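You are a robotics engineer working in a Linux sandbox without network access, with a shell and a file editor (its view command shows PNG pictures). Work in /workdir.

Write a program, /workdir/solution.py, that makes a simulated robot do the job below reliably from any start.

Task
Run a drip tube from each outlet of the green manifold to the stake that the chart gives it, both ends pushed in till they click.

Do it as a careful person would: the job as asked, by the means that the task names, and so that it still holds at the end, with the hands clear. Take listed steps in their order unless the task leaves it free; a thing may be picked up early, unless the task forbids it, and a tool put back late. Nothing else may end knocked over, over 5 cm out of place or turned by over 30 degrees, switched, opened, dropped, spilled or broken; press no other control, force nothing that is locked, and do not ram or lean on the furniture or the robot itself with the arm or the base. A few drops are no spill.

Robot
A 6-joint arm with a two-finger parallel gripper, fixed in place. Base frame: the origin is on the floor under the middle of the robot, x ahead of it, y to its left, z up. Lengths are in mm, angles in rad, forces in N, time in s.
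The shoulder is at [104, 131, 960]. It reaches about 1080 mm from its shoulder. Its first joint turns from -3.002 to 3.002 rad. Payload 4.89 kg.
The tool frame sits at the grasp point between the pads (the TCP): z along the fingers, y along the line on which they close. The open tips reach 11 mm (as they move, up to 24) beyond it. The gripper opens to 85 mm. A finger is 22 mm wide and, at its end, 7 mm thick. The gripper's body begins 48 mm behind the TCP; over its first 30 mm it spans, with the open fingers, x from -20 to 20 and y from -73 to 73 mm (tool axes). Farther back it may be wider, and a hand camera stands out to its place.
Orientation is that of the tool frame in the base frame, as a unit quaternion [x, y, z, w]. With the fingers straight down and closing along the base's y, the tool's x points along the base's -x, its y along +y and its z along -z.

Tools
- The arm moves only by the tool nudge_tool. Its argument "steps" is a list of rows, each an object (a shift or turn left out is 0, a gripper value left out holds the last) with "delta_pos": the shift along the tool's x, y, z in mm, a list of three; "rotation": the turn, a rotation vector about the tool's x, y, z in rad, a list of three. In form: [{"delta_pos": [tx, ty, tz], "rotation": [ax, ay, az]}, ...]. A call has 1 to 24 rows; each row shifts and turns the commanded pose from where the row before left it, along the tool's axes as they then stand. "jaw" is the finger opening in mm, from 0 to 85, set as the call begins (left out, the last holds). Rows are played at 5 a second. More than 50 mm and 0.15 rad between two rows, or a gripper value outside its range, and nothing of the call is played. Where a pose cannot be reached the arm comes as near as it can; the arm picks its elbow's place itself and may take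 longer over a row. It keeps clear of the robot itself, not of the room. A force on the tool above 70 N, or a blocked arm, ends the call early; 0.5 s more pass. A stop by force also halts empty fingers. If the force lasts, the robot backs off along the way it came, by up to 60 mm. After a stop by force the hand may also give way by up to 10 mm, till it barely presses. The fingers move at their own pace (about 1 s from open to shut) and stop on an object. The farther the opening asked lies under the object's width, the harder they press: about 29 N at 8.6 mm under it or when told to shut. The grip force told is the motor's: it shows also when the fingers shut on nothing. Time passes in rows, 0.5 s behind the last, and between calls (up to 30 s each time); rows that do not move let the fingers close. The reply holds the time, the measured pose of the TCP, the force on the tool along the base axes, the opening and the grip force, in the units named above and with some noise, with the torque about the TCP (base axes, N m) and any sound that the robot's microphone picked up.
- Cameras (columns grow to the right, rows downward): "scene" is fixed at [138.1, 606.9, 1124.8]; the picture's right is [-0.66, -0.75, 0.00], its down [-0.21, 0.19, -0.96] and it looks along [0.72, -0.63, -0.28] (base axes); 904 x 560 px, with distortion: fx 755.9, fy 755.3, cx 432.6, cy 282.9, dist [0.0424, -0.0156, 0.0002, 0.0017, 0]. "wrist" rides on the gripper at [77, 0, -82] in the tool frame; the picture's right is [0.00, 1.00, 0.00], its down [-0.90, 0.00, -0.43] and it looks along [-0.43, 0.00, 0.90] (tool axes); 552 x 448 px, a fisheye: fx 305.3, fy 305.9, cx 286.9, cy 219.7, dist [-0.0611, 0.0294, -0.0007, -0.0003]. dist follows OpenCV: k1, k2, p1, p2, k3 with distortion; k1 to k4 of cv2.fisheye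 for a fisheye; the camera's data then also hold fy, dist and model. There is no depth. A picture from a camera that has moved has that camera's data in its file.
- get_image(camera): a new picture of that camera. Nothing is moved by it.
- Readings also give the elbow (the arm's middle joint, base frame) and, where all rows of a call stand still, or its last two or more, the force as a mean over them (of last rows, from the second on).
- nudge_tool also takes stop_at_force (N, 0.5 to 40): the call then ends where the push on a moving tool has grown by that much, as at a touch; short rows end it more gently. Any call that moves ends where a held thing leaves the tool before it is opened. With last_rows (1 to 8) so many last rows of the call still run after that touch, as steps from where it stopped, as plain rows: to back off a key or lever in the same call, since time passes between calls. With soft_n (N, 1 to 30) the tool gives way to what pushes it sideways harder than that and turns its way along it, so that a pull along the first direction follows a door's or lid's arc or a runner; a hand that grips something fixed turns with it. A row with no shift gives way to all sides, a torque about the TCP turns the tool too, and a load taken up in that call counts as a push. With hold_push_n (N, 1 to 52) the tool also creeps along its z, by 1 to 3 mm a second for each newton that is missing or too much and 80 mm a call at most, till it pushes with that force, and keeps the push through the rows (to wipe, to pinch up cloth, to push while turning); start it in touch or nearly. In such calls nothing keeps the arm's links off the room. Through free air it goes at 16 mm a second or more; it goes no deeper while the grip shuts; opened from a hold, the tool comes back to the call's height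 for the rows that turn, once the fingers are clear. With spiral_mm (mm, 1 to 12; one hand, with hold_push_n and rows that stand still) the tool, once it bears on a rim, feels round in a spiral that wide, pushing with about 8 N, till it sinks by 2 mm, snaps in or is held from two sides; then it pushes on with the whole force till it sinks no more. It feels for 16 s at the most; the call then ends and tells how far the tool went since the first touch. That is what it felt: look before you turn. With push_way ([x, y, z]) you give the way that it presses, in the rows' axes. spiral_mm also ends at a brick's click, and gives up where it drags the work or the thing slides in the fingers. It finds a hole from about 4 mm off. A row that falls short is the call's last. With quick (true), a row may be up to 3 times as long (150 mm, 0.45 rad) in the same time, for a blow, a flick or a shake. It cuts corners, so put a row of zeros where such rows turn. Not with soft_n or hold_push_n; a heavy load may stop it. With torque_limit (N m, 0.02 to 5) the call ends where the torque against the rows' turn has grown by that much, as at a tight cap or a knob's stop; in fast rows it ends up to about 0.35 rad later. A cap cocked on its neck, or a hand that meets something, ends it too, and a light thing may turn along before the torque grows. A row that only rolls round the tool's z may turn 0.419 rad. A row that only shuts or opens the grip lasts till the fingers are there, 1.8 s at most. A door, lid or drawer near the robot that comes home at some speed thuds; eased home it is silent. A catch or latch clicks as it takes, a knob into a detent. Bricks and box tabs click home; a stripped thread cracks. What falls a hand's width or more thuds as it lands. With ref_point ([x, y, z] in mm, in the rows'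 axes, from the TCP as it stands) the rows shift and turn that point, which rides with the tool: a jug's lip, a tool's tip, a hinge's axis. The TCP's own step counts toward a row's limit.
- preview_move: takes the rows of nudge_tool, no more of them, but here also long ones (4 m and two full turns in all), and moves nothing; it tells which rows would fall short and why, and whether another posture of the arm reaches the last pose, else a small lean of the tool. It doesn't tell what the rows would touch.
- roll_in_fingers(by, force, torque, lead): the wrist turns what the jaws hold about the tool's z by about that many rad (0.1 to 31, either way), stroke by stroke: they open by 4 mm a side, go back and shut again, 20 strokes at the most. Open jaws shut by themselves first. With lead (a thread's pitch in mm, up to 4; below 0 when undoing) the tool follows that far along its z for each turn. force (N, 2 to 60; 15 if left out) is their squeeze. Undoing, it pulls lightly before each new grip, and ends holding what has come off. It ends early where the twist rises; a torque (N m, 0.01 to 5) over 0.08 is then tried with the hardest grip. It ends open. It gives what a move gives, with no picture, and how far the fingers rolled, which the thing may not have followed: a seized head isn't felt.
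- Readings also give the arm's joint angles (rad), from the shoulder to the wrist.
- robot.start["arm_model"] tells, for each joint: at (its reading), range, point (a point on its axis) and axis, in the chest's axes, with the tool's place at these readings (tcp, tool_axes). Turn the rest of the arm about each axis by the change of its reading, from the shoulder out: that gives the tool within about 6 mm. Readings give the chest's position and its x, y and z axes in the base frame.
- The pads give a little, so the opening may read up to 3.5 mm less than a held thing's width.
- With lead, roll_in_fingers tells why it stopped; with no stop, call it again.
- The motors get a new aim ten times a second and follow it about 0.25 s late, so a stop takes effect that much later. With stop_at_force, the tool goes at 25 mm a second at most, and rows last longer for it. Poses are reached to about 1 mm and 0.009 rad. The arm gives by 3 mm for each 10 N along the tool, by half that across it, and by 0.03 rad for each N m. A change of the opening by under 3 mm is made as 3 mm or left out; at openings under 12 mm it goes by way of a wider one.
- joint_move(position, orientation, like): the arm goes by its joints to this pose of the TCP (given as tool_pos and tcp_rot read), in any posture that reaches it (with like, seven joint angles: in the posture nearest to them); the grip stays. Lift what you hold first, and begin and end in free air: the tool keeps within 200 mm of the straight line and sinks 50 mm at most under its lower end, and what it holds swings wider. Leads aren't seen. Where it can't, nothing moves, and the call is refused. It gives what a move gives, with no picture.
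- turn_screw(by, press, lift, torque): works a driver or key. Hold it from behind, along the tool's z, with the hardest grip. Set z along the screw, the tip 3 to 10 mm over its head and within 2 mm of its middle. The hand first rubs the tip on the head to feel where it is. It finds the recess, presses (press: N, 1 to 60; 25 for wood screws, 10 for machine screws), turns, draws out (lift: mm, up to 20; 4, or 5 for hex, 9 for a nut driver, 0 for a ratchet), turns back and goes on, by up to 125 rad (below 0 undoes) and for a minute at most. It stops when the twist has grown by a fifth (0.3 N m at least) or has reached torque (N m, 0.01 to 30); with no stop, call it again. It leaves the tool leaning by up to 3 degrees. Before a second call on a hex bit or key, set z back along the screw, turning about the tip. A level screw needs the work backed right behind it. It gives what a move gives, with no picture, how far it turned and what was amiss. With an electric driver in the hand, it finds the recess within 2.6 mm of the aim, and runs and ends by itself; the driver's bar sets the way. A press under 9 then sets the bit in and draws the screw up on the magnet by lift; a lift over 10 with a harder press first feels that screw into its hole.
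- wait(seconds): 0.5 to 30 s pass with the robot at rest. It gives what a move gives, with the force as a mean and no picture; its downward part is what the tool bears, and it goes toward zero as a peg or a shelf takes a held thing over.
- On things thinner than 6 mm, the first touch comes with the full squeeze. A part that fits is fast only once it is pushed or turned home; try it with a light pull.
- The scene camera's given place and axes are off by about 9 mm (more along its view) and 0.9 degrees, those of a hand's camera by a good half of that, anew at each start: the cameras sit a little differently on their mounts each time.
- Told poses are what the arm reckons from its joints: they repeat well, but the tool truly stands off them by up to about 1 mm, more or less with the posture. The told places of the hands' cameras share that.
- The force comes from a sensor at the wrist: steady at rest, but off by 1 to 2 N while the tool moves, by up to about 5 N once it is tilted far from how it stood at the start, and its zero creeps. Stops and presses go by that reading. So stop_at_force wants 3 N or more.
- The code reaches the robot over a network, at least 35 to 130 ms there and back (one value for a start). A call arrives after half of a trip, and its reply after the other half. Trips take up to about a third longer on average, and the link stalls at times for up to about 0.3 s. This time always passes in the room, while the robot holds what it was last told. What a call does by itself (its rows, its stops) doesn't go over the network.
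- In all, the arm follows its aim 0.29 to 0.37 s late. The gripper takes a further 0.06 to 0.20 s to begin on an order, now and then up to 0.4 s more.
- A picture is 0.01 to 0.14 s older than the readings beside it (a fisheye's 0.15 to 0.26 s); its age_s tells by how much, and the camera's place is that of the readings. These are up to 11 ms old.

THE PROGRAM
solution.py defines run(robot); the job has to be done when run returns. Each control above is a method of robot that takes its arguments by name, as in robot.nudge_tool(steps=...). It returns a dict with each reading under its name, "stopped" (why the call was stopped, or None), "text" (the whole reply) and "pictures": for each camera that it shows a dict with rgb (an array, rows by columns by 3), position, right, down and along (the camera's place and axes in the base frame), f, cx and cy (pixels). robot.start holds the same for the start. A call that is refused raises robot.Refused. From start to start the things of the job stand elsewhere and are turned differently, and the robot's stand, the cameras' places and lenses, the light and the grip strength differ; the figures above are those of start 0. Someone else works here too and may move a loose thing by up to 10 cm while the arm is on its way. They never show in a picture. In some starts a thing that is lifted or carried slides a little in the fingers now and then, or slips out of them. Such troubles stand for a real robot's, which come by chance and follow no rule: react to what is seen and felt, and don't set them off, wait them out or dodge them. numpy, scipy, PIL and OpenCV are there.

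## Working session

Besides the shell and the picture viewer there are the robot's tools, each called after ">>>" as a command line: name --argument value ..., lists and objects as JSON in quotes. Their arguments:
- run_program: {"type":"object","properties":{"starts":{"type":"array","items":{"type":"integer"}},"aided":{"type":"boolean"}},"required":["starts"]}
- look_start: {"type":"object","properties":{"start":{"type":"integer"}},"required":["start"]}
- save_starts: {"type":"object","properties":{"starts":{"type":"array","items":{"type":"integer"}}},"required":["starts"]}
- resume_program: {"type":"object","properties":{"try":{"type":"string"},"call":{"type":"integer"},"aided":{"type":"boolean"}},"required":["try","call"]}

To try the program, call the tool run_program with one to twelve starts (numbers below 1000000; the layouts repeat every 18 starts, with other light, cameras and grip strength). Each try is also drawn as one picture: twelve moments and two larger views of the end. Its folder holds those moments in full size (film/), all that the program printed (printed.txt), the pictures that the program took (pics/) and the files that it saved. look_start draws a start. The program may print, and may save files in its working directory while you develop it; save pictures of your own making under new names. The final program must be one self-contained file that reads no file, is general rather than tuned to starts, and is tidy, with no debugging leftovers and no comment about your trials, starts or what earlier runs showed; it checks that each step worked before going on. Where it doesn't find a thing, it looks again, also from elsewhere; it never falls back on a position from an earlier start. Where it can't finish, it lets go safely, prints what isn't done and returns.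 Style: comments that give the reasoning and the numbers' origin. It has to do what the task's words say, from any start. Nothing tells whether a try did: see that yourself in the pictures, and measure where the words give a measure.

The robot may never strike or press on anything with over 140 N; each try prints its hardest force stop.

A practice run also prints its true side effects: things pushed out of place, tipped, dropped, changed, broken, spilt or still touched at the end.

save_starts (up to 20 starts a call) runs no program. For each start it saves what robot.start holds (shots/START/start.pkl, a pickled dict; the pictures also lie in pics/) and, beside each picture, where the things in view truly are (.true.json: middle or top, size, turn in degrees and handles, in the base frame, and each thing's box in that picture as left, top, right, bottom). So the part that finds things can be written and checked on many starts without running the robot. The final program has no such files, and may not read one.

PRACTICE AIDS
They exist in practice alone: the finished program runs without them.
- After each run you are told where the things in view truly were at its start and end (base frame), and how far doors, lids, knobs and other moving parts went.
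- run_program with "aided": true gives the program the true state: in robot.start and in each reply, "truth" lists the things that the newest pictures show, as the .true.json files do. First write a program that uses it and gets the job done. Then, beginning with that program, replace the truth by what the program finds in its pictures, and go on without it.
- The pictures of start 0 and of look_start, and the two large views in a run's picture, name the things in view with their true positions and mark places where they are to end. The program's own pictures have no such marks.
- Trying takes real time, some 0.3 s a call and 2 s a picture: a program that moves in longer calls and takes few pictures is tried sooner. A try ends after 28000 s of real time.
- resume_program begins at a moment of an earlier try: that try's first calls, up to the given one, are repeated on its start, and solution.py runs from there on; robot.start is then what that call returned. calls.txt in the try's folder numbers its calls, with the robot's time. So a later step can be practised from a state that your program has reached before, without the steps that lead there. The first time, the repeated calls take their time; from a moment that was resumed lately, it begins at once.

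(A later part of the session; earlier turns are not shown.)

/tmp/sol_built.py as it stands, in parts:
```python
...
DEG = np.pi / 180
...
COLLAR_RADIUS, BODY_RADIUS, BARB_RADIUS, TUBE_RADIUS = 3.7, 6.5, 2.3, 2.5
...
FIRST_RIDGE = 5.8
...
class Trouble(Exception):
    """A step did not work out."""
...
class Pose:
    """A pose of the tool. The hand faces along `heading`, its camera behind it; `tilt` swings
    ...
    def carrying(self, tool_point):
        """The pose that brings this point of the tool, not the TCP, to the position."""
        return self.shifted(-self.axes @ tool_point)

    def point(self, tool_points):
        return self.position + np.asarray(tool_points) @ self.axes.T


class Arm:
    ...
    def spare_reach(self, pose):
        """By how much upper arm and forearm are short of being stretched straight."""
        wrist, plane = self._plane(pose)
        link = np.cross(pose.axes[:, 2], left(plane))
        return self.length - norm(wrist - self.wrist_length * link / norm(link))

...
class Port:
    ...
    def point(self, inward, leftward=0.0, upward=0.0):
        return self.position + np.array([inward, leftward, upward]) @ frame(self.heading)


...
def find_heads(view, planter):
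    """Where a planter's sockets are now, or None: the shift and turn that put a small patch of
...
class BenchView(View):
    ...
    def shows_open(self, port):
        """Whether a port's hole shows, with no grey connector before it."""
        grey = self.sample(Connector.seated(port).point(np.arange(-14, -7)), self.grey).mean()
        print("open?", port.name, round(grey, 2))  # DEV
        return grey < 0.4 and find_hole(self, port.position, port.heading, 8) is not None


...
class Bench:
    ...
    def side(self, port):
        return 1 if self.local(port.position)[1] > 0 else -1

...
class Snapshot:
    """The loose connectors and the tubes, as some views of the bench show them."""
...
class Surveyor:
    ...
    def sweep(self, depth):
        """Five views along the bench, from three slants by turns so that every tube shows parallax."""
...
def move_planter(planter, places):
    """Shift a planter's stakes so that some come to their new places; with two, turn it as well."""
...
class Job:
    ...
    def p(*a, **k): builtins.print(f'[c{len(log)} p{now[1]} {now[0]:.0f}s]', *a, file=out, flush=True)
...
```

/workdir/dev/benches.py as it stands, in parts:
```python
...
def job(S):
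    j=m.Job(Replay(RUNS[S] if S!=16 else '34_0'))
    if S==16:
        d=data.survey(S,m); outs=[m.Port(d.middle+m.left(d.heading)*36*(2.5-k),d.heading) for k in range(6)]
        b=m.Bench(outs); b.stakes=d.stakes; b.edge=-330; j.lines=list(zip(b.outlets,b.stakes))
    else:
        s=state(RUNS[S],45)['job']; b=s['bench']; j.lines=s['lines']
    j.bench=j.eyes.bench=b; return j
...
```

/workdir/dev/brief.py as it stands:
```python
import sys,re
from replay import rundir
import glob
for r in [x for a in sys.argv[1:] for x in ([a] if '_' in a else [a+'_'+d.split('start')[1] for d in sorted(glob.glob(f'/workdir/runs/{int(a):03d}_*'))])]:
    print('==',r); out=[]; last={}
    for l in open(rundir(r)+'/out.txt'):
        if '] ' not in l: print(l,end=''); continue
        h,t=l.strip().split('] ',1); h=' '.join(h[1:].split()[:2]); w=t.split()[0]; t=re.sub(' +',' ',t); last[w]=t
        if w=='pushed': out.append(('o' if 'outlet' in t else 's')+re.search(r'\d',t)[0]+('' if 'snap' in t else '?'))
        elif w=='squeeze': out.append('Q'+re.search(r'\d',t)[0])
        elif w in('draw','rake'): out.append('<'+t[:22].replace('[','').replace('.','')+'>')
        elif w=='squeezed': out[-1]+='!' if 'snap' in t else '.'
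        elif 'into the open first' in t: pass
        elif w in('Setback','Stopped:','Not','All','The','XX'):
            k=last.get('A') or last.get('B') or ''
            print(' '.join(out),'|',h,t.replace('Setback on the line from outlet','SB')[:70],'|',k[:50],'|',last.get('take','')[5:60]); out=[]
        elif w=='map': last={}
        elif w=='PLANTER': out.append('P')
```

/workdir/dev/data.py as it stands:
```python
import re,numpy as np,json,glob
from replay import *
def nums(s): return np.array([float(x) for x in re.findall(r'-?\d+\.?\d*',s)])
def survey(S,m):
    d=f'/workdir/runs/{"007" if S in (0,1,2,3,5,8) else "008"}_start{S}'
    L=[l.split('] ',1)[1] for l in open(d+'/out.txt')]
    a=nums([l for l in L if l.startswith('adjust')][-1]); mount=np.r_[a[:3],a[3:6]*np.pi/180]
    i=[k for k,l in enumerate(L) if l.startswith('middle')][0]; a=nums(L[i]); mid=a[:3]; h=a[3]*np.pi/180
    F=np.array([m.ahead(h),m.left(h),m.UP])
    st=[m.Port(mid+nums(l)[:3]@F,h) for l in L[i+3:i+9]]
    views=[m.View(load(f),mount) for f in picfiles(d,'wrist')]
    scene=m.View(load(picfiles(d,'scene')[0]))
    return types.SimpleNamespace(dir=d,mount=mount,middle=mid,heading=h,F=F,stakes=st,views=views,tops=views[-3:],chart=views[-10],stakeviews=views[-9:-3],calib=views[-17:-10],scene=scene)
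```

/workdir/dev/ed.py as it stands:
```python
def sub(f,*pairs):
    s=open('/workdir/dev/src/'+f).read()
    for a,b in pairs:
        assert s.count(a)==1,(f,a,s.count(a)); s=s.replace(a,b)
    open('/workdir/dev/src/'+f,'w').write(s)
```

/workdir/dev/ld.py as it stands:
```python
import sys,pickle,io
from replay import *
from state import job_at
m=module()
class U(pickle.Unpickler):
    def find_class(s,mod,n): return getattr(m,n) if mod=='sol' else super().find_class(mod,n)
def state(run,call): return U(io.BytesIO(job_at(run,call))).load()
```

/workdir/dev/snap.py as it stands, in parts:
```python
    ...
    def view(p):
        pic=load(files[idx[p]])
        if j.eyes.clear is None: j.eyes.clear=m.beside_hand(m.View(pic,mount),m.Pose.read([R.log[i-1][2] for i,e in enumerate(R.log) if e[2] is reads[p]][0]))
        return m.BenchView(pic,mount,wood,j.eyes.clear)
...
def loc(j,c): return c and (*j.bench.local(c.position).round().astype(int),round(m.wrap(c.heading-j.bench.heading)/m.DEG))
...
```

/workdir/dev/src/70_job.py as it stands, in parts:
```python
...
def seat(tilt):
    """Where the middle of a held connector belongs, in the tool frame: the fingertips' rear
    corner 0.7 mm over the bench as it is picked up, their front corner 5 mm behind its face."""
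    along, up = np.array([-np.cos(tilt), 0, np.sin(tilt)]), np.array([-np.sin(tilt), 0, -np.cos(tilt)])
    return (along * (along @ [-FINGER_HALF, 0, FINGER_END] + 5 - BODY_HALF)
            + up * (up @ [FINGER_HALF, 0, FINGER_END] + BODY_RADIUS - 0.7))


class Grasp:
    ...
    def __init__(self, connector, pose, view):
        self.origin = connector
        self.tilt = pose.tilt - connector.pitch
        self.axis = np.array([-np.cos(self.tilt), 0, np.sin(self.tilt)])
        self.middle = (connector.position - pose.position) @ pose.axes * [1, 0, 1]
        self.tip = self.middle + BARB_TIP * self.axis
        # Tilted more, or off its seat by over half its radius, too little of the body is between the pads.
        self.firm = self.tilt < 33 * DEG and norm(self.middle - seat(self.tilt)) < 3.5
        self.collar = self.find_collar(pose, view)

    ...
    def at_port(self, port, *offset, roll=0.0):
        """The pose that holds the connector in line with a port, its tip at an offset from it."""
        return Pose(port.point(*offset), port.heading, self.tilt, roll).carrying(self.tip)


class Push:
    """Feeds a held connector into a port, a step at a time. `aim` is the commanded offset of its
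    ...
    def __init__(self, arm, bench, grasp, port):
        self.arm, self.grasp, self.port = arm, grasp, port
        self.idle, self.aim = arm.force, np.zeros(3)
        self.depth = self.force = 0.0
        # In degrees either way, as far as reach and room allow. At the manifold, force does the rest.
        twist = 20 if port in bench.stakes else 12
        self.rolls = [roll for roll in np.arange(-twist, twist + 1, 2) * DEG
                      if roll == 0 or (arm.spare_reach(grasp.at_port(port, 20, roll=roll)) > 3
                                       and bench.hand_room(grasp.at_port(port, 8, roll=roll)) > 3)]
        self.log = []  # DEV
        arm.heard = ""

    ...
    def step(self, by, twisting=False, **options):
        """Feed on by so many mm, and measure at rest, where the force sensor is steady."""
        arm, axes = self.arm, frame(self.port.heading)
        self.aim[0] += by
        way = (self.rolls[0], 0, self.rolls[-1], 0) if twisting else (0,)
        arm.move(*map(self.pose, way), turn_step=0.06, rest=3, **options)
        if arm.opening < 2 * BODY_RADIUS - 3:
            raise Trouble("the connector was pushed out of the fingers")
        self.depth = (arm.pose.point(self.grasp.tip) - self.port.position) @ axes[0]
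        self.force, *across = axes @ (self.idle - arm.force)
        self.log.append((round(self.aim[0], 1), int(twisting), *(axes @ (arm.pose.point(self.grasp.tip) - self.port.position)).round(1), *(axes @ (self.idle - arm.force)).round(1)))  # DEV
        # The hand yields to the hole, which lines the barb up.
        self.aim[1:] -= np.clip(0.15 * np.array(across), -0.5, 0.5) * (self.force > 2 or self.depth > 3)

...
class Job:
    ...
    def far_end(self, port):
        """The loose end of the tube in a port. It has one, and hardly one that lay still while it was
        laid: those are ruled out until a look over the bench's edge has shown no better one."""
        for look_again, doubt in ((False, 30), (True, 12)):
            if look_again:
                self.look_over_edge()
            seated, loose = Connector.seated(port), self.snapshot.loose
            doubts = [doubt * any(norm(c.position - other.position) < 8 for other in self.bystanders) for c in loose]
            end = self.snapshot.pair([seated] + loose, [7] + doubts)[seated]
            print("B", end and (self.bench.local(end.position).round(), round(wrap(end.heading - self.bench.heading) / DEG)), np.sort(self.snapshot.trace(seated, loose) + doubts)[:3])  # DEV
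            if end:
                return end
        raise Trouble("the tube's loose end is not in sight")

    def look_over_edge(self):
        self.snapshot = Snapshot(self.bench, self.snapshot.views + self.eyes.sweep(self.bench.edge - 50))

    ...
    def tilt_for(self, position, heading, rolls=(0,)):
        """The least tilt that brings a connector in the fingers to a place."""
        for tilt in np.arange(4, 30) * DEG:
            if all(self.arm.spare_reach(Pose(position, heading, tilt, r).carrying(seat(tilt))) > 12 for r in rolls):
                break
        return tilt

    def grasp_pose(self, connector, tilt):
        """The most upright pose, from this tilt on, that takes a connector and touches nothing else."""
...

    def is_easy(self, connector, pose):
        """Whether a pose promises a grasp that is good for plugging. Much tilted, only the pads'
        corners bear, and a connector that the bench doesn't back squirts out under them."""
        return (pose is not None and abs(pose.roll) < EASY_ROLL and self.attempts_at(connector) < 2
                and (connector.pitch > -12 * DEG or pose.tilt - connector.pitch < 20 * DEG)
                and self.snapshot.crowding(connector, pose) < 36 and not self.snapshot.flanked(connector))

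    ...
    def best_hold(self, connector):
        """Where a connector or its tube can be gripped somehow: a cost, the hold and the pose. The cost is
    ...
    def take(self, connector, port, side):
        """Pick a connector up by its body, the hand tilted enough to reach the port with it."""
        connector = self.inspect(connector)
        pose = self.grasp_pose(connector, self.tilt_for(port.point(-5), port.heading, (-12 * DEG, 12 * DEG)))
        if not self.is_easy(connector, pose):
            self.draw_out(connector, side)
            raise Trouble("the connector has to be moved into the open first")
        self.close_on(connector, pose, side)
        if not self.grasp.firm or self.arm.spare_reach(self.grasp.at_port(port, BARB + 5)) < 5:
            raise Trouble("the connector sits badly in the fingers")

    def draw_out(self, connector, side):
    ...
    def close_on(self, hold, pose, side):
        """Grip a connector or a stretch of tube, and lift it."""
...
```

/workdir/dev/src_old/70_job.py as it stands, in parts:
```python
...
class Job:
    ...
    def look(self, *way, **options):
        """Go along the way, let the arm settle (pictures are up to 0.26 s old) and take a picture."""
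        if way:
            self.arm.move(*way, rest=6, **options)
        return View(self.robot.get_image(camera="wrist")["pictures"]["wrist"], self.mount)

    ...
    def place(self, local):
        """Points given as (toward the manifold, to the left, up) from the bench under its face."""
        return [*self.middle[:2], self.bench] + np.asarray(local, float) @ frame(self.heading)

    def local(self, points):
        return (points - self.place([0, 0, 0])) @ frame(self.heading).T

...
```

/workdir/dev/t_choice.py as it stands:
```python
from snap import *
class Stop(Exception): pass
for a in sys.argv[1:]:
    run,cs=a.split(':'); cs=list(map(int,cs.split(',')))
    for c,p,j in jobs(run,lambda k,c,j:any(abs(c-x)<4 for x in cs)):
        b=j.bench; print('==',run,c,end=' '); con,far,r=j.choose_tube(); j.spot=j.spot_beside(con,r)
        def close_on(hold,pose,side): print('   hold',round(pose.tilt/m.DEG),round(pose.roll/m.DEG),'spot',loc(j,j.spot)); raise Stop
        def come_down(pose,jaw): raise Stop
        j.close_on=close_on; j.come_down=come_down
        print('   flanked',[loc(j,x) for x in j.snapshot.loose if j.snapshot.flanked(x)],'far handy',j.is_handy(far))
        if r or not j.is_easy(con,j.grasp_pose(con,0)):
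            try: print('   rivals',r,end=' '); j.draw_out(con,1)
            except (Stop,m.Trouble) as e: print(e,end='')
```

```bash
cd /workdir/dev; grep -n "tilt_for\|look_over_edge\|at_port" src/*.py | cut -c1-190; cat benches.py | head -20
```

```text
src/70_job.py:39:    def at_port(self, port, *offset, roll=0.0):
src/70_job.py:58:                      if roll == 0 or (arm.spare_reach(grasp.at_port(port, 20, roll=roll)) > 3
src/70_job.py:59:                                       and bench.hand_room(grasp.at_port(port, 8, roll=roll)) > 3)]
src/70_job.py:68:        return self.grasp.at_port(self.port, *self.aim, roll=roll)
src/70_job.py:239:            self.carry(self.grasp.at_port(outlet, -40, 0, 45), 20, 60)
src/70_job.py:276:            self.look_over_edge()
src/70_job.py:309:                self.look_over_edge()
src/70_job.py:318:    def look_over_edge(self):
src/70_job.py:353:    def tilt_for(self, position, heading, rolls=(0,)):
src/70_job.py:412:        pose = self.grasp_pose(connector, self.tilt_for(port.point(-5), port.heading, (-12 * DEG, 12 * DEG)))
src/70_job.py:417:        if not self.grasp.firm or self.arm.spare_reach(self.grasp.at_port(port, BARB + 5)) < 5:
src/70_job.py:526:        self.carry(self.grasp.at_port(outlet, -40, 0, 45).shifted(-45 * ahead(landing.heading)), 24, 20)
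src/70_job.py:544:        view = self.eyes.look(grasp.at_port(port, -17, 0, 30), grasp.at_port(port, -15), step=15)
src/70_job.py:549:            arm.move(grasp.at_port(port, -17, 0, 80), step=15)
src/70_job.py:575:        arm.move(*(grasp.at_port(port, depth, *push.aim[1:], roll=roll * DEG)
src/70_job.py:577:        arm.move(grasp.at_port(port, -17, 0, 80), step=15, stop_at_force=6)
src/70_job.py:644:                tilt = np.clip(grasp.tilt, self.tilt_for(spot.position, spot.heading), 30 * DEG)
from ld import *
import data
RUNS='34_0 35_19 35_20 34_21 34_4 33_5 35_24 35_25 35_26 34_9 34_28 35_29 34_30 34_13 35_32 35_33 8_16 34_35'.split()
def job(S):
    j=m.Job(Replay(RUNS[S] if S!=16 else '34_0'))
    if S==16:
        d=data.survey(S,m); outs=[m.Port(d.middle+m.left(d.heading)*36*(2.5-k),d.heading) for k in range(6)]
        b=m.Bench(outs); b.stakes=d.stakes; b.edge=-330; j.lines=list(zip(b.outlets,b.stakes))
    else:
        s=state(RUNS[S],45)['job']; b=s['bench']; j.lines=s['lines']
    j.bench=j.eyes.bench=b; return j
if __name__=='__main__':
  for S in range(18):
    j=job(S); b=j.bench; A=j.arm
    out=[]
    for o,st in ((b.outlets[0],1),(b.outlets[-1],-1)):
        aside=b.local(o.position)[1]+st*380
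        out.append([round(A.spare_reach(m.Pose(b.place([b.edge+155,aside,h]),b.heading,60*m.DEG))) for h in (m.HANGING+100,m.HANGING+5)])
    sq=[(round(j.astride(s.point(-27),s.heading).roll/m.DEG),round(j.tilt_for(s.point(-5),s.heading,(-12*m.DEG,12*m.DEG))/m.DEG)) for s in sorted(b.stakes,key=lambda s:-b.local(s.position)[1])[::5]]
    print(S,b.middle.round(),round(b.heading/m.DEG),b.edge,out,sq,[round(b.local(s.position)[1]) for s in b.stakes])
```

```bash
cd /workdir/dev; python3 - <<'E'
from ed import sub
sub('70_job.py',
('''        self.origin = connector
''','''        self.origin, self.lean = connector, 0.0
'''),
('''        """The pose that holds the connector in line with a port, its tip at an offset from it."""
        return Pose(port.point(*offset), port.heading, self.tilt, roll).carrying(self.tip)
''','''        """The pose that holds the connector in line with a port, its tip at an offset from it.
        The hand is turned about that line by `lean`, for reach, and by `roll`, to twist."""
        return Pose(port.point(*offset), port.heading, self.tilt, self.lean + roll).carrying(self.tip)
'''),
('''        if arm.opening < 2 * BODY_RADIUS - 3:
            raise Trouble("the connector was pushed''','''        if arm.opening < 2 * BODY_RADIUS - 3:
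            # It may have stayed in the port. Without a click, the next round takes a close look.
            self.port.plugged, self.port.clicked = self.clicked or self.depth > FIRST_RIDGE, self.clicked
            raise Trouble("the connector was pushed'''),
('''    def tilt_for(self, position, heading, rolls=(0,)):
        """The least tilt that brings a connector in the fingers to a place."""
        for tilt in np.arange(4, 30) * DEG:
            if all(self.arm.spare_reach(Pose(position, heading, tilt, r).carrying(seat(tilt))) > 12 for r in rolls):
                break
        return tilt
''','''    def tilt_for(self, position, heading, rolls=(0,)):
        """The least tilt that brings a connector in the fingers to a place."""
        for tilt in np.arange(4, 30) * DEG:
            if all(self.arm.spare_reach(Pose(position, heading, tilt, r).carrying(seat(tilt))) > 12 for r in rolls):
                break
        return tilt

    def posture_for(self, port):
        """The tilt and the sideways lean with which the hand reaches a port and can twist by 12 degrees
        either way. Both gain reach, but tilt leaves less of a lying connector between the pads."""
        postures = []
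        for lean in np.array([0, 8, -8, 16, -16]) * DEG:
            rolls = lean + np.array([-12, 12]) * DEG
            tilt = self.tilt_for(port.point(-5), port.heading, rolls)
            poses = [Pose(port.point(-15), port.heading, tilt, roll).carrying(seat(tilt)) for roll in rolls]
            if not lean or (port in self.bench.stakes and min(map(self.bench.hand_room, poses)) > 3):
                postures.append((tilt, lean))
        return min(postures, key=lambda posture: posture[0])
'''),
('''        pose = self.grasp_pose(connector, self.tilt_for(port.point(-5), port.heading, (-12 * DEG, 12 * DEG)))
''','''        tilt, lean = self.posture_for(port)
        pose = self.grasp_pose(connector, tilt)
'''),
('''        self.close_on(connector, pose, side)
''','''        self.close_on(connector, pose, side)
        self.grasp.lean = lean
        print("lean", round(lean / DEG)) if lean else 0  # DEV
'''),
('''            self.look_over_edge()
        loose =''','''            self.look_further()
        loose ='''),
('''                self.look_over_edge()
''','''                self.look_further()
'''),
("until a look over the bench's edge has shown no better one.","until a further look has shown no better one."),
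('''    def look_over_edge(self):
        self.snapshot = Snapshot(self.bench, self.snapshot.views + self.eyes.sweep(self.bench.edge - 50))
''','''    def look_further(self):
        """Add views round the planters, where the fingers hide some of the bench, and over its edge."""
        views = self.eyes.sweep(-20) + self.eyes.sweep(self.bench.edge - 50)
        self.snapshot = Snapshot(self.bench, self.snapshot.views + views)
        print("further", [(*self.bench.local(c.position).round().astype(int), round(c.match, 2)) for c in self.snapshot.loose])  # DEV
'''))
E
cat > t_lean.py <<'E'
from benches import *
D=m.DEG
for S in range(18):
    j=job(S); b=j.bench; out=[]
    for o,s in sorted(j.lines,key=lambda l:(b.side(l[1]),abs(b.local(l[1].position)[1]))):
        o.plugged=True; t,l=j.posture_for(s); old=j.tilt_for(s.point(-5),s.heading,(-12*D,12*D))
        if old>4.5*D:
            g=object.__new__(m.Grasp); g.tilt=t; g.lean=l; g.tip=m.seat(t)+23*np.array([-np.cos(t),0,np.sin(t)]); P=m.Push(j.arm,b,g,s)
            out.append((round(old/D),round(t/D),round(l/D),round(P.rolls[0]/D),round(P.rolls[-1]/D),len(P.rolls)))
        s.plugged=True
    print(S,max(round(j.posture_for(o)[0]/D) for o in b.outlets),out)
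E
python3 t_lean.py 2>&1 | grep -v -E "^(adjust|chart)"
```

```text
0 4 [(5, 4, 8, -20, 20, 21), (12, 5, 16, -16, 18, 18), (22, 13, 16, -16, 20, 19)]
1 4 [(5, 4, 8, -20, 20, 21)]
2 4 []
3 4 [(9, 4, -16, -18, 20, 20), (7, 4, 8, -18, 20, 20)]
4 4 [(6, 4, -8, -20, 18, 20), (7, 4, 8, -18, 20, 20), (13, 7, 16, -18, 18, 19), (22, 14, 16, -16, 20, 19)]
5 4 [(12, 7, 16, -18, 20, 20), (18, 12, 16, -18, 18, 19), (26, 18, 16, -16, 18, 18)]
6 4 [(13, 4, -8, -20, 16, 19)]
7 4 [(11, 4, 16, -18, 18, 19), (22, 11, 16, -14, 18, 17)]
8 4 []
9 4 []
10 4 []
11 4 [(7, 4, 8, -18, 20, 20)]
12 4 []
13 4 []
14 4 []
15 4 [(6, 4, -8, -20, 20, 21)]
16 4 []
17 4 []
```

```bash
cd /workdir/dev; python3 - <<'E'
from ed import sub
sub('70_job.py',
("        return min(postures, key=lambda posture: posture[0])\n","        return min(postures, key=lambda posture: max(posture[0], 8 * DEG))\n"),
("Both gain reach, but tilt leaves less of a lying connector between the pads.","Both gain reach, but beyond 8 degrees of tilt the pads cover ever less of a lying connector."),
('''        # In degrees either way, as far as reach and room allow. At the manifold, force does the rest.
        twist = 20 if port in bench.stakes else 12
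        self.rolls = [roll for roll in np.arange(-twist, twist + 1, 2) * DEG
                      if roll == 0 or (arm.spare_reach(grasp.at_port(port, 20, roll=roll)) > 3
''','''        # In degrees either way, as far as reach and room allow; rolled by over 30 in all, the
        # hand would brush the neighbouring tube. At the manifold, force does the rest.
        twist = 20 if port in bench.stakes else 12
        self.rolls = [roll for roll in np.arange(-twist, twist + 1, 2) * DEG
                      if roll == 0 or (abs(grasp.lean + roll) < 31 * DEG
                                       and arm.spare_reach(grasp.at_port(port, 20, roll=roll)) > 3
'''))
E
cat >> t_1008.py <<'E'
print('open',[[j.view(k).shows_open(x) for x in pl] for k in (149,160,171)])
m.move_planter(pl,m.find_heads(j.view(171),pl))
j.snapshot=m.Snapshot(b,[j.view(k) for k in range(166,177)]); c=j.far_end(o); t,l=j.posture_for(s); pose=j.grasp_pose(c,t)
print(t/m.DEG,l/m.DEG,pose and (pose.tilt/m.DEG,pose.roll/m.DEG),j.is_easy(c,pose)); cost,h,p=j.best_hold(c); print(cost,loc(j,h),h.behind,p.tilt/m.DEG,p.roll/m.DEG)
E
python3 t_1008.py | grep -v "open?" | tail -6 | cut -c1-200; python3 build.py;  rm -rf src_047; cp -r src src_047
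```

```text
open [[False, True, False], [False, True, False], [False, True, False]]
heads 0.47
planter [2.+0.j 2.+0.j 2.+0.j] 0.0
B (array([ 25., 367.,   6.]), 32) [2.28]
14.0 16.0 (24.0, 0.0) True
0.0 (25, 367, 6, 32) 0.0 24.0 0.0
```

```bash
cd /workdir/dev; python3 - <<'E'
from ed import sub
sub('70_job.py',
('''    def is_easy(self, connector, pose):
        """Whether a pose promises a grasp that is good for plugging. Much tilted, only the pads'
        corners bear, and a connector that the bench doesn't back squirts out under them."""
''','''    def is_easy(self, connector, pose, needed_tilt=0.0):
        """Whether a pose promises a grasp that is good for plugging. Tilted by over 20 degrees, only
        the pads' corners bear, and the connector may squirt out under them."""
'''),
('''                and (connector.pitch > -12 * DEG or pose.tilt - connector.pitch < 20 * DEG)
''','''                and pose.tilt - connector.pitch < max(20 * DEG, needed_tilt + DEG)
'''),
("        if not self.is_easy(connector, pose):\n","        if not self.is_easy(connector, pose, tilt):\n"))
E
python3 build.py; rm -rf src_047; cp -r src src_047; python3 t_choice.py 45_122:600 | cut -c1-200; python3 -c "print([(s,s%18) for s in (1008,131,133,130,132,143,136,129)])"
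```

```text
== 45_122 600 A [-72. 261.   6.] [ -85. -187.    6.] 157 0 wait 0 [0, 2]
   flanked [] far handy False
   rivals 0 draw 0 0 [-72. 261.   6.]
   hold 24 0 spot (-130, 280, 6, 90)
[(1008, 0), (131, 5), (133, 7), (130, 4), (132, 6), (143, 17), (136, 10), (129, 3)]
```

>>> run_program --starts '[1008,131,133,130,132,143,136,149]'

```text
start 1008: the program ran to its end; ended at 2329 s after 904 calls; force stops 0; side effects: none; picture: runs/048_start1008/film.png
truly, at the start (base frame, mm): drip tube middle [714.0, -46.0, 739.0]; tube connector middle [717.0, 185.0, 743.0], turned 20.0 degrees; tube connector middle [707.0, -276.0, 743.0], turned -172.0 degrees; drip tube middle [696.0, 66.0, 739.0]; tube connector middle [708.0, 293.0, 743.0], turned -169.0 degrees; tube connector middle [617.0, -142.0, 743.0], turned -36.0 degrees; drip tube middle [802.0, 2.0, 743.0]; tube connector middle [790.0, 233.0, 743.0], turned -170.0 degrees; tube connector middle [812.0, -226.0, 743.0], turned -13.0 degrees; drip tube middle [882.0, 228.0, 739.0]; tube connector middle [770.0, 412.0, 743.0], turned -138.0 degrees; tube connector middle [878.0, 10.0, 743.0], turned -18.0 degrees; drip tube middle [795.0, 95.0, 739.0]; tube connector middle [768.0, 325.0, 743.0], turned 19.0 degrees; tube connector middle [807.0, -135.0, 743.0], turned 174.0 degrees; drip tube middle [849.0, 76.0, 739.0]
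truly, at the end (base frame, mm): drip tube middle [809.0, 241.0, 778.0]; tube connector middle [900.0, 133.0, 776.0], turned 91.0 degrees; tube connector middle [930.0, 314.0, 838.0], turned 82.0 degrees; drip tube middle [829.0, 255.0, 792.0]; tube connector middle [900.0, 97.0, 776.0], turned 89.0 degrees; tube connector middle [941.0, 385.0, 838.0], turned 87.0 degrees; drip tube middle [791.0, -175.0, 785.0]; tube connector middle [905.0, -47.0, 776.0], turned 83.0 degrees; tube connector middle [881.0, -301.0, 838.0], turned -92.0 degrees; drip tube middle [810.0, 142.0, 773.0]; tube connector middle [903.0, 25.0, 776.0], turned 82.0 degrees; tube connector middle [918.0, 243.0, 838.0], turned 88.0 degrees; drip tube middle [789.0, -124.0, 773.0]; tube connector middle [903.0, -11.0, 776.0], turned -68.0 degrees; tube connector middle [882.0, -229.0, 838.0], turned -96.0 degrees; drip tube middle [800.0, -72.0, 774.0]

start 131: the program ran to its end; ended at 2622 s after 1038 calls; force stops 0; side effects: none; picture: runs/048_start131/film.png
truly, at the start (base frame, mm): drip tube middle [711.0, 42.0, 743.0]; tube connector middle [746.0, 269.0, 746.0], turned 15.0 degrees; tube connector middle [654.0, -182.0, 747.0], turned 146.0 degrees; drip tube middle [842.0, 227.0, 746.0]; tube connector middle [793.0, 452.0, 747.0], turned 14.0 degrees; tube connector middle [845.0, 6.0, 747.0], turned 161.0 degrees; drip tube middle [688.0, 34.0, 746.0]; tube connector middle [762.0, 235.0, 747.0], turned -67.0 degrees; tube connector middle [682.0, -188.0, 747.0], turned -141.0 degrees; drip tube middle [783.0, 120.0, 743.0]; tube connector middle [744.0, 340.0, 746.0], turned -162.0 degrees; tube connector middle [751.0, -105.0, 746.0], turned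 -5.0 degrees; drip tube middle [848.0, 57.0, 747.0]; tube connector middle [933.0, 269.0, 747.0], turned -53.0 degrees; tube connector middle [820.0, -168.0, 747.0], turned -179.0 degrees; drip tube middle [839.0, 114.0, 745.0]
truly, at the end (base frame, mm): drip tube middle [769.0, -88.0, 784.0]; tube connector middle [894.0, 12.0, 780.0], turned -77.0 degrees; tube connector middle [856.0, -206.0, 842.0], turned -100.0 degrees; drip tube middle [835.0, 276.0, 791.0]; tube connector middle [903.0, 119.0, 780.0], turned -95.0 degrees; tube connector middle [951.0, 410.0, 842.0], turned -93.0 degrees; drip tube middle [772.0, -142.0, 800.0]; tube connector middle [891.0, -24.0, 780.0], turned -94.0 degrees; tube connector middle [851.0, -278.0, 842.0], turned -94.0 degrees; drip tube middle [821.0, 258.0, 778.0]; tube connector middle [906.0, 155.0, 780.0], turned 81.0 degrees; tube connector middle [949.0, 338.0, 842.0], turned 118.0 degrees; drip tube middle [822.0, 176.0, 780.0]; tube connector middle [897.0, 48.0, 780.0], turned 87.0 degrees; tube connector middle [947.0, 266.0, 842.0], turned 85.0 degrees; drip tube middle [777.0, -22.0, 776.0]

start 133: the program ran to its end; ended at 2570 s after 1098 calls; force stops 0; side effects: none; picture: runs/048_start133/film.png
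truly, at the start (base frame, mm): drip tube middle [613.0, 24.0, 737.0]; tube connector middle [643.0, 248.0, 740.0], turned 152.0 degrees; tube connector middle [673.0, -187.0, 740.0], turned -147.0 degrees; drip tube middle [686.0, 195.0, 737.0]; tube connector middle [618.0, 399.0, 740.0], turned -140.0 degrees; tube connector middle [656.0, -27.0, 740.0], turned 158.0 degrees; drip tube middle [754.0, 81.0, 737.0]; tube connector middle [731.0, 311.0, 740.0], turned 114.0 degrees; tube connector middle [777.0, -149.0, 740.0], turned 122.0 degrees; drip tube middle [750.0, 214.0, 740.0]; tube connector middle [661.0, 424.0, 740.0], turned 13.0 degrees; tube connector middle [796.0, -6.0, 740.0], turned -163.0 degrees; drip tube middle [840.0, 0.0, 737.0]; tube connector middle [845.0, 230.0, 740.0], turned 113.0 degrees; tube connector middle [808.0, -227.0, 740.0], turned 1.0 degrees; drip tube middle [828.0, 196.0, 737.0]
truly, at the end (base frame, mm): drip tube middle [807.0, 379.0, 774.0]; tube connector middle [872.0, 227.0, 773.0], turned 68.0 degrees; tube connector middle [920.0, 497.0, 835.0], turned 135.0 degrees; drip tube middle [851.0, 384.0, 804.0]; tube connector middle [874.0, 191.0, 774.0], turned 52.0 degrees; tube connector middle [935.0, 567.0, 835.0], turned -106.0 degrees; drip tube middle [822.0, 273.0, 781.0]; tube connector middle [875.0, 119.0, 773.0], turned 83.0 degrees; tube connector middle [905.0, 427.0, 835.0], turned 80.0 degrees; drip tube middle [772.0, -71.0, 787.0]; tube connector middle [878.0, 47.0, 773.0], turned -85.0 degrees; tube connector middle [876.0, -193.0, 835.0], turned -89.0 degrees; drip tube middle [766.0, -28.0, 778.0]; tube connector middle [877.0, 83.0, 773.0], turned -84.0 degrees; tube connector middle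 [870.0, -121.0, 835.0], turned -88.0 degrees; drip tube middle [766.0, 42.0, 768.0]

start 130: the program ran to its end; ended at 2110 s after 825 calls; force stops 0; side effects: none; picture: runs/048_start130/film.png
truly, at the start (base frame, mm): drip tube middle [721.0, -14.0, 738.0]; tube connector middle [688.0, 211.0, 740.0], turned -155.0 degrees; tube connector middle [674.0, -228.0, 740.0], turned -30.0 degrees; drip tube middle [707.0, 91.0, 736.0]; tube connector middle [730.0, 321.0, 740.0], turned 126.0 degrees; tube connector middle [681.0, -139.0, 740.0], turned 154.0 degrees; drip tube middle [779.0, -48.0, 737.0]; tube connector middle [757.0, 181.0, 740.0], turned 11.0 degrees; tube connector middle [782.0, -275.0, 740.0], turned -161.0 degrees; drip tube middle [904.0, 91.0, 736.0]; tube connector middle [907.0, 322.0, 740.0], turned 161.0 degrees; tube connector middle [899.0, -141.0, 740.0], turned 5.0 degrees; drip tube middle [835.0, -32.0, 738.0]; tube connector middle [887.0, 190.0, 740.0], turned -27.0 degrees; tube connector middle [848.0, -257.0, 740.0], turned -167.0 degrees; drip tube middle [837.0, 139.0, 737.0]
truly, at the end (base frame, mm): drip tube middle [831.0, 246.0, 789.0]; tube connector middle [914.0, 94.0, 773.0], turned 76.0 degrees; tube connector middle [938.0, 381.0, 835.0], turned -102.0 degrees; drip tube middle [816.0, 229.0, 777.0]; tube connector middle [915.0, 130.0, 773.0], turned 81.0 degrees; tube connector middle [936.0, 309.0, 835.0], turned -104.0 degrees; drip tube middle [810.0, -50.0, 769.0]; tube connector middle [914.0, 58.0, 773.0], turned -88.0 degrees; tube connector middle [912.0, -153.0, 835.0], turned -97.0 degrees; drip tube middle [821.0, 137.0, 771.0]; tube connector middle [913.0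, 22.0, 773.0], turned 84.0 degrees; tube connector middle [934.0, 237.0, 835.0], turned 92.0 degrees; drip tube middle [807.0, -174.0, 787.0]; tube connector middle [913.0, -50.0, 773.0], turned 89.0 degrees; tube connector middle [911.0, -297.0, 835.0], turned 91.0 degrees; drip tube middle [805.0, -126.0, 778.0]

start 132: the program ran to its end; ended at 2620 s after 1088 calls; force stops 0; side effects: none; picture: runs/048_start132/film.png
truly, at the start (base frame, mm): drip tube middle [430.0, -356.0, 746.0]; tube connector middle [367.0, -139.0, 749.0], turned -155.0 degrees; tube connector middle [405.0, -577.0, 749.0], turned -26.0 degrees; drip tube middle [459.0, -359.0, 746.0]; tube connector middle [459.0, -128.0, 749.0], turned 89.0 degrees; tube connector middle [429.0, -586.0, 749.0], turned 47.0 degrees; drip tube middle [527.0, -434.0, 747.0]; tube connector middle [542.0, -206.0, 749.0], turned 7.0 degrees; tube connector middle [513.0, -647.0, 751.0], turned -35.0 degrees; drip tube middle [515.0, -235.0, 747.0]; tube connector middle [566.0, -10.0, 749.0], turned 167.0 degrees; tube connector middle [479.0, -461.0, 749.0], turned -1.0 degrees; drip tube middle [522.0, -343.0, 747.0]; tube connector middle [517.0, -112.0, 749.0], turned 3.0 degrees; tube connector middle [549.0, -572.0, 749.0], turned -117.0 degrees; drip tube middle [582.0, -271.0, 746.0]
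truly, at the end (base frame, mm): drip tube middle [519.0, -252.0, 773.0]; tube connector middle [620.0, -370.0, 782.0], turned 89.0 degrees; tube connector middle [612.0, -151.0, 844.0], turned 93.0 degrees; drip tube middle [516.0, -569.0, 798.0]; tube connector middle [622.0, -442.0, 782.0], turned 47.0 degrees; tube connector middle [620.0, -683.0, 845.0], turned -86.0 degrees; drip tube middle [512.0, -510.0, 784.0]; tube connector middle [621.0, -406.0, 783.0], turned -80.0 degrees; tube connector middle [609.0, -611.0, 844.0], turned -91.0 degrees; drip tube middle [521.0, -148.0, 800.0]; tube connector middle [616.0, -298.0, 782.0], turned -91.0 degrees; tube connector middle [612.0, -7.0, 845.0], turned -89.0 degrees; drip tube middle [505.0, -173.0, 782.0]; tube connector middle [615.0, -262.0, 782.0], turned 87.0 degrees; tube connector middle [612.0, -79.0, 844.0], turned 93.0 degrees; drip tube middle [510.0, -440.0, 777.0]

start 143: the program ran to its end; ended at 2300 s after 953 calls; force stops 0; side effects: none; picture: runs/048_start143/film.png
truly, at the start (base frame, mm): drip tube middle [742.0, 141.0, 744.0]; tube connector middle [688.0, 365.0, 746.0], turned 15.0 degrees; tube connector middle [801.0, -82.0, 746.0], turned -158.0 degrees; drip tube middle [645.0, 51.0, 743.0]; tube connector middle [636.0, 281.0, 746.0], turned 4.0 degrees; tube connector middle [662.0, -179.0, 746.0], turned 152.0 degrees; drip tube middle [689.0, -56.0, 743.0]; tube connector middle [639.0, 162.0, 746.0], turned 34.0 degrees; tube connector middle [678.0, -281.0, 746.0], turned -1.0 degrees; drip tube middle [682.0, 36.0, 746.0]; tube connector middle [551.0, 227.0, 746.0], turned 35.0 degrees; tube connector middle [812.0, -155.0, 746.0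], turned -141.0 degrees; drip tube middle [763.0, 16.0, 743.0]; tube connector middle [807.0, 240.0, 746.0], turned 163.0 degrees; tube connector middle [759.0, -208.0, 746.0], turned 106.0 degrees; drip tube middle [733.0, -15.0, 746.0]
truly, at the end (base frame, mm): drip tube middle [699.0, 234.0, 790.0]; tube connector middle [807.0, 134.0, 779.0], turned -39.0 degrees; tube connector middle [797.0, 305.0, 841.0], turned 96.0 degrees; drip tube middle [724.0, -59.0, 776.0]; tube connector middle [814.0, 63.0, 779.0], turned -40.0 degrees; tube connector middle [836.0, -148.0, 841.0], turned -84.0 degrees; drip tube middle [738.0, -179.0, 793.0]; tube connector middle [824.0, -45.0, 779.0], turned -67.0 degrees; tube connector middle [855.0, -290.0, 841.0], turned -115.0 degrees; drip tube middle [701.0, 231.0, 791.0]; tube connector middle [811.0, 99.0, 779.0], turned -78.0 degrees; tube connector middle [790.0, 376.0, 841.0], turned 99.0 degrees; drip tube middle [728.0, -131.0, 783.0]; tube connector middle [821.0, -9.0, 779.0], turned -67.0 degrees; tube connector middle [845.0, -219.0, 841.0], turned -89.0 degrees; drip tube middle [707.0, 128.0, 776.0]

start 136: the program ran to its end; ended at 2920 s after 1140 calls; force stops 0; side effects: none; picture: runs/048_start136/film.png
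truly, at the start (base frame, mm): drip tube middle [601.0, -54.0, 747.0]; tube connector middle [547.0, 161.0, 749.0], turned -150.0 degrees; tube connector middle [566.0, -276.0, 749.0], turned -19.0 degrees; drip tube middle [588.0, 126.0, 747.0]; tube connector middle [650.0, 348.0, 749.0], turned -18.0 degrees; tube connector middle [528.0, -95.0, 749.0], turned 174.0 degrees; drip tube middle [639.0, -13.0, 747.0]; tube connector middle [680.0, 202.0, 749.0], turned 4.0 degrees; tube connector middle [511.0, -192.0, 749.0], turned 142.0 degrees; drip tube middle [707.0, 162.0, 746.0]; tube connector middle [765.0, 379.0, 749.0], turned -24.0 degrees; tube connector middle [672.0, -64.0, 749.0], turned 174.0 degrees; drip tube middle [704.0, -15.0, 745.0]; tube connector middle [733.0, 213.0, 749.0], turned 142.0 degrees; tube connector middle [694.0, -246.0, 749.0], turned 17.0 degrees; drip tube middle [761.0, 33.0, 746.0]
truly, at the end (base frame, mm): drip tube middle [674.0, -101.0, 787.0]; tube connector middle [784.0, 2.0, 782.0], turned 85.0 degrees; tube connector middle [778.0, -209.0, 844.0], turned -104.0 degrees; drip tube middle [676.0, -151.0, 795.0]; tube connector middle [783.0, -34.0, 782.0], turned -12.0 degrees; tube connector middle [776.0, -281.0, 844.0], turned -96.0 degrees; drip tube middle [681.0, -31.0, 779.0]; tube connector middle [787.0, 74.0, 782.0], turned -91.0 degrees; tube connector middle [781.0, -137.0, 844.0], turned -94.0 degrees; drip tube middle [676.0, 162.0, 779.0]; tube connector middle [786.0, 38.0, 782.0], turned 94.0 degrees; tube connector middle [765.0, 256.0, 844.0], turned -76.0 degrees; drip tube middle [688.0, 255.0, 795.0]; tube connector middle [788.0, 111.0, 782.0], turned 78.0 degrees; tube connector middle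 [778.0, 399.0, 844.0], turned 91.0 degrees; drip tube middle [669.0, 232.0, 789.0]

start 149: the program ran to its end; ended at 2469 s after 968 calls; force stops 0; side effects: none; picture: runs/048_start149/film.png
truly, at the start (base frame, mm): drip tube middle [711.0, 43.0, 743.0]; tube connector middle [719.0, 269.0, 746.0], turned -175.0 degrees; tube connector middle [662.0, -182.0, 747.0], turned 155.0 degrees; drip tube middle [842.0, 226.0, 745.0]; tube connector middle [782.0, 448.0, 747.0], turned 20.0 degrees; tube connector middle [860.0, 4.0, 747.0], turned 167.0 degrees; drip tube middle [684.0, 36.0, 746.0]; tube connector middle [761.0, 232.0, 747.0], turned -64.0 degrees; tube connector middle [696.0, -178.0, 747.0], turned -132.0 degrees; drip tube middle [783.0, 120.0, 743.0]; tube connector middle [742.0, 338.0, 746.0], turned 166.0 degrees; tube connector middle [746.0, -104.0, 746.0], turned 146.0 degrees; drip tube middle [854.0, 53.0, 745.0]; tube connector middle [941.0, 264.0, 746.0], turned -30.0 degrees; tube connector middle [821.0, -172.0, 747.0], turned 179.0 degrees; drip tube middle [847.0, 112.0, 745.0]
truly, at the end (base frame, mm): drip tube middle [819.0, 267.0, 780.0]; tube connector middle [905.0, 155.0, 780.0], turned 68.0 degrees; tube connector middle [944.0, 340.0, 842.0], turned -101.0 degrees; drip tube middle [834.0, 276.0, 794.0]; tube connector middle [903.0, 119.0, 780.0], turned -91.0 degrees; tube connector middle [951.0, 411.0, 842.0], turned -95.0 degrees; drip tube middle [782.0, -25.0, 775.0]; tube connector middle [900.0, 83.0, 780.0], turned -92.0 degrees; tube connector middle [860.0, -134.0, 842.0], turned -102.0 degrees; drip tube middle [817.0, 174.0, 778.0]; tube connector middle [896.0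, 48.0, 780.0], turned 74.0 degrees; tube connector middle [938.0, 268.0, 842.0], turned -106.0 degrees; drip tube middle [768.0, -141.0, 798.0]; tube connector middle [891.0, -24.0, 780.0], turned 86.0 degrees; tube connector middle [850.0, -278.0, 842.0], turned 86.0 degrees; drip tube middle [768.0, -90.0, 784.0]
```

```bash
cd /workdir/dev; python3 brief.py 48 | sed 's/P //g' | cut -c1-230; grep -E "\] (planter|lean)" ../runs/048_start133/out.txt | cut -c1-100 | head -14; cat slog.py | head -20
```

```text
== 48_1008
o3 s3 o5 s5 o6 s6? o4 s4 o1 s1? o2 s2? Q6! Q1.! Q2! | c904 p185 All lines are run, and every end has clicked. |  | 
== 48_130
o3 s3 o5 s5 o6 s6 <draw 5 0 -18 280 6> o4 s4 o1 s1 o2 s2 | c825 p156 All lines are run, and every end has clicked. |  | 
== 48_131
o3 s3 o5 s5 o6 s6 <draw 0 0 -54 171 6> o4 s4? o1 s1 o2 s2? Q4! Q2. | c914 p169 SB 2: the connector did not click. |  | 
| c928 p175 The tube has come out of the stake of line 2. |  | 
<draw 23 43 -61 351 > s2? Q2! | c1038 p204 All lines are run, and every end has clicked. |  | 
== 48_132
<draw 32 75 -24 234 > | c56 p25 SB 3: the fingers did not get hold of one thing alone. | A [-21. 300. 6.] [ -47. -145. 6.] 187 None wait 0  | True 2.0 [ 0.35 -0. 3.04] tilt 34 roll -5 collar None
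<draw 38 91 -35 217 > o3 s3 o5 s5 o6 s6? o4 s4 <draw 0 0 -86 242 6> | c618 p128 SB 1: the fingers did not get hold of one thing alone. | A [-87. 242. 6.] [-174. -207. 6.] 159 196 wait 0 [ | True 0.0 [0.21 0. 9.9 ] tilt 14 roll 0 c
<draw 96 115 -107 130> <draw 0 0 -77 274 6> o1 s1 o2 | c931 p191 SB 2: the connector did not go in. | B (array([-203., 388., 6.]), 88) [1.73] | True 12.7 [-0.55 0. 0.27] tilt 4 roll 0 collar -19.5
s2? Q6! Q2! | c1088 p223 All lines are run, and every end has clicked. |  | 
== 48_133
o3 s3 <draw 0 0 -38 93 6]> o5 s5 o6 s6 o4 s4? o1 s1 o2 s2 Q4. | c860 p165 SB 4: the connector did not click. |  | 
Q4 | c882 p174 SB 4: the hand met something on its way down. |  | 
Q4 | c900 p182 SB 4: the hand met something on its way down. |  | 
Q4 | c918 p190 SB 4: the hand met something on its way down. |  | 
Q4 | c936 p198 SB 4: the hand met something on its way down. |  | 
Q4 | c954 p206 SB 4: the hand met something on its way down. |  | 
Q4 | c972 p214 SB 4: the hand met something on its way down. |  | 
Q4 | c990 p222 SB 4: the hand met something on its way down. |  | 
Q4 | c1008 p230 SB 4: the hand met something on its way down. |  | 
Q4 | c1026 p238 SB 4: the hand met something on its way down. |  | 
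Q4 | c1044 p246 SB 4: the hand met something on its way down. |  | 
Q4 | c1062 p254 SB 4: the hand met something on its way down. |  | 
Q4 | c1080 p262 SB 4: the hand met something on its way down. |  | 
Q4 | c1098 p270 SB 4: the hand met something on its way down. |  | 
 | c1098 p270 Not done: no tube has clicked into the stake of line 4. |  | 
== 48_136
 | c49 p24 SB 3: the connector is no longer where it was seen. | A [-43. 200. 6.] [ -48. -243. 6.] 504 None wait 0  | 
 | c63 p31 SB 3: the connector is no longer where it was seen. | A [-43. 200. 6.] [ -48. -244. 6.] 704 None wait 0  | 
o3 s3 | c203 p59 SB 5: the connector is no longer where it was seen. | A [-43. 200. 6.] [ -48. -243. 6.] 504 None wait 0  | 
 | c217 p66 SB 5: the connector is no longer where it was seen. | A [-43. 200. 6.] [ -48. -244. 6.] 704 None wait 0  | 
o5 s5 | c374 p94 SB 6: the connector is no longer where it was seen. | A [-43. 200. 6.] [ -48. -244. 6.] 504 None wait 0  | 
 | c388 p101 SB 6: the connector is no longer where it was seen. | A [-42. 200. 6.] [ -48. -244. 6.] 704 None wait 0  | 
o6 s6 <draw 0 0 -43 321 6> | c542 p130 SB 4: the fingers did not get hold of one thing alone. | A [-43. 321. 6.] [-118. -122. 6.] 154 12 wait 0 [0 | True 0.0 [0.32 0. 7.73] tilt 34 roll -20 collar -20.25
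<draw 0 0 -69 154 6> | c566 p138 SB 4: the fingers did not get hold of one thing alone. | A [-69. 153. 6.] [ -93. -304. 6.] 157 72 wait 0 [0 | True 0.0 [-0.27 0. 8.06] tilt 24 roll 0 collar -17.0
<draw 24 51 -75 106 > <draw 52 131 -67 200> <rake 10 -32 136 2]> o4 s4 <draw 50 0 -104 198 > o1 s1 o2 s2 | c1140 p239 All lines are run, and every end has clicked. |  | 
== 48_143
<draw 122 155 -37 51> o3 s3? o5 s5 o6 s6 <draw 4 0 -89 176 6> o4 s4 o1 s1? o2 s2? Q3! Q1! Q2! | c953 p196 All lines are run, and every end has clicked. |  | 
== 48_149
o3 s3 o5 s5 <draw 41 99 -16 195 > o6 s6 o4 s4? o1 s1? o2 s2? Q4! Q1. | c907 p169 SB 1: the connector did not click. |  | 
Q1! Q2! | c968 p188 All lines are run, and every end has clicked. |  | 
[c118 p36 273s] planter [ 0.1-0.4j  0.1-0.2j -0.1+0.2j] -0.1
[c272 p65 669s] planter [0.1+0.1j 0. +0.3j] -0.1
[c398 p86 992s] planter [0.2-0.2j] 0.0
[c536 p107 1352s] planter [0.6+0.6j 0.5+0.7j 0.2-0.1j] -0.1
[c597 p115 1517s] planter [ 2. -1.4j -0.5-1.4j  4.5-1.5j] 2.0
[c657 p126 1669s] planter [0.+0.j 0.+0.j 0.+0.j] 0.0
[c669 p129 1695s] lean 8
[c672 p130 1702s] planter [-0.1-0.6j  0.8-0.7j] -0.7
[c725 p138 1830s] planter [ 1. +0.8j -0.3+0.8j  2.3+0.7j] 1.0
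[c788 p149 1984s] planter [ 1. +0.2j  2.3+0.2j -0.3+0.3j] -1.0
[c800 p152 2009s] lean 16
[c803 p153 2016s] planter [-1.6-1.1j] 0.0
[c842 p161 2124s] planter [2. +1.2j 3.3+1.2j 0.7+1.3j] -1.0
[c844 p162 2126s] planter [0.+1.j 0.+1.j 0.+1.j] 0.0
import re,sys,glob
for d in sorted(x for a in sys.argv[1:] for x in glob.glob(f'/workdir/runs/{a}*')):
    L=open(d+'/out.txt').read().split('\n')
    for i,l in enumerate(L):
        if ('pushed ' in l and 'snap' not in l) or ' failed ' in l:
            lg=eval(l.split('failed ')[1] if ' failed ' in l else L[i-1].split('log ')[1].split('#')[0])
            t=[x for x in L[:i] if '] take' in x][-1]
            print(d[-11:],l.split(']')[0],re.sub(' +',' ',l.split('pushed')[-1])[:40] if 'pushed' in l else 'FAILED',re.sub(' +',' ',t.split('take')[1]),L[i-1].split('#')[-1][-8:])
            print('    ',' '.join(f"{'t' if e[1] else ''}{e[2]}:{e[5]}" for e in lg if e[2]>-0.5 or e[5]>1.5)[:520])
```

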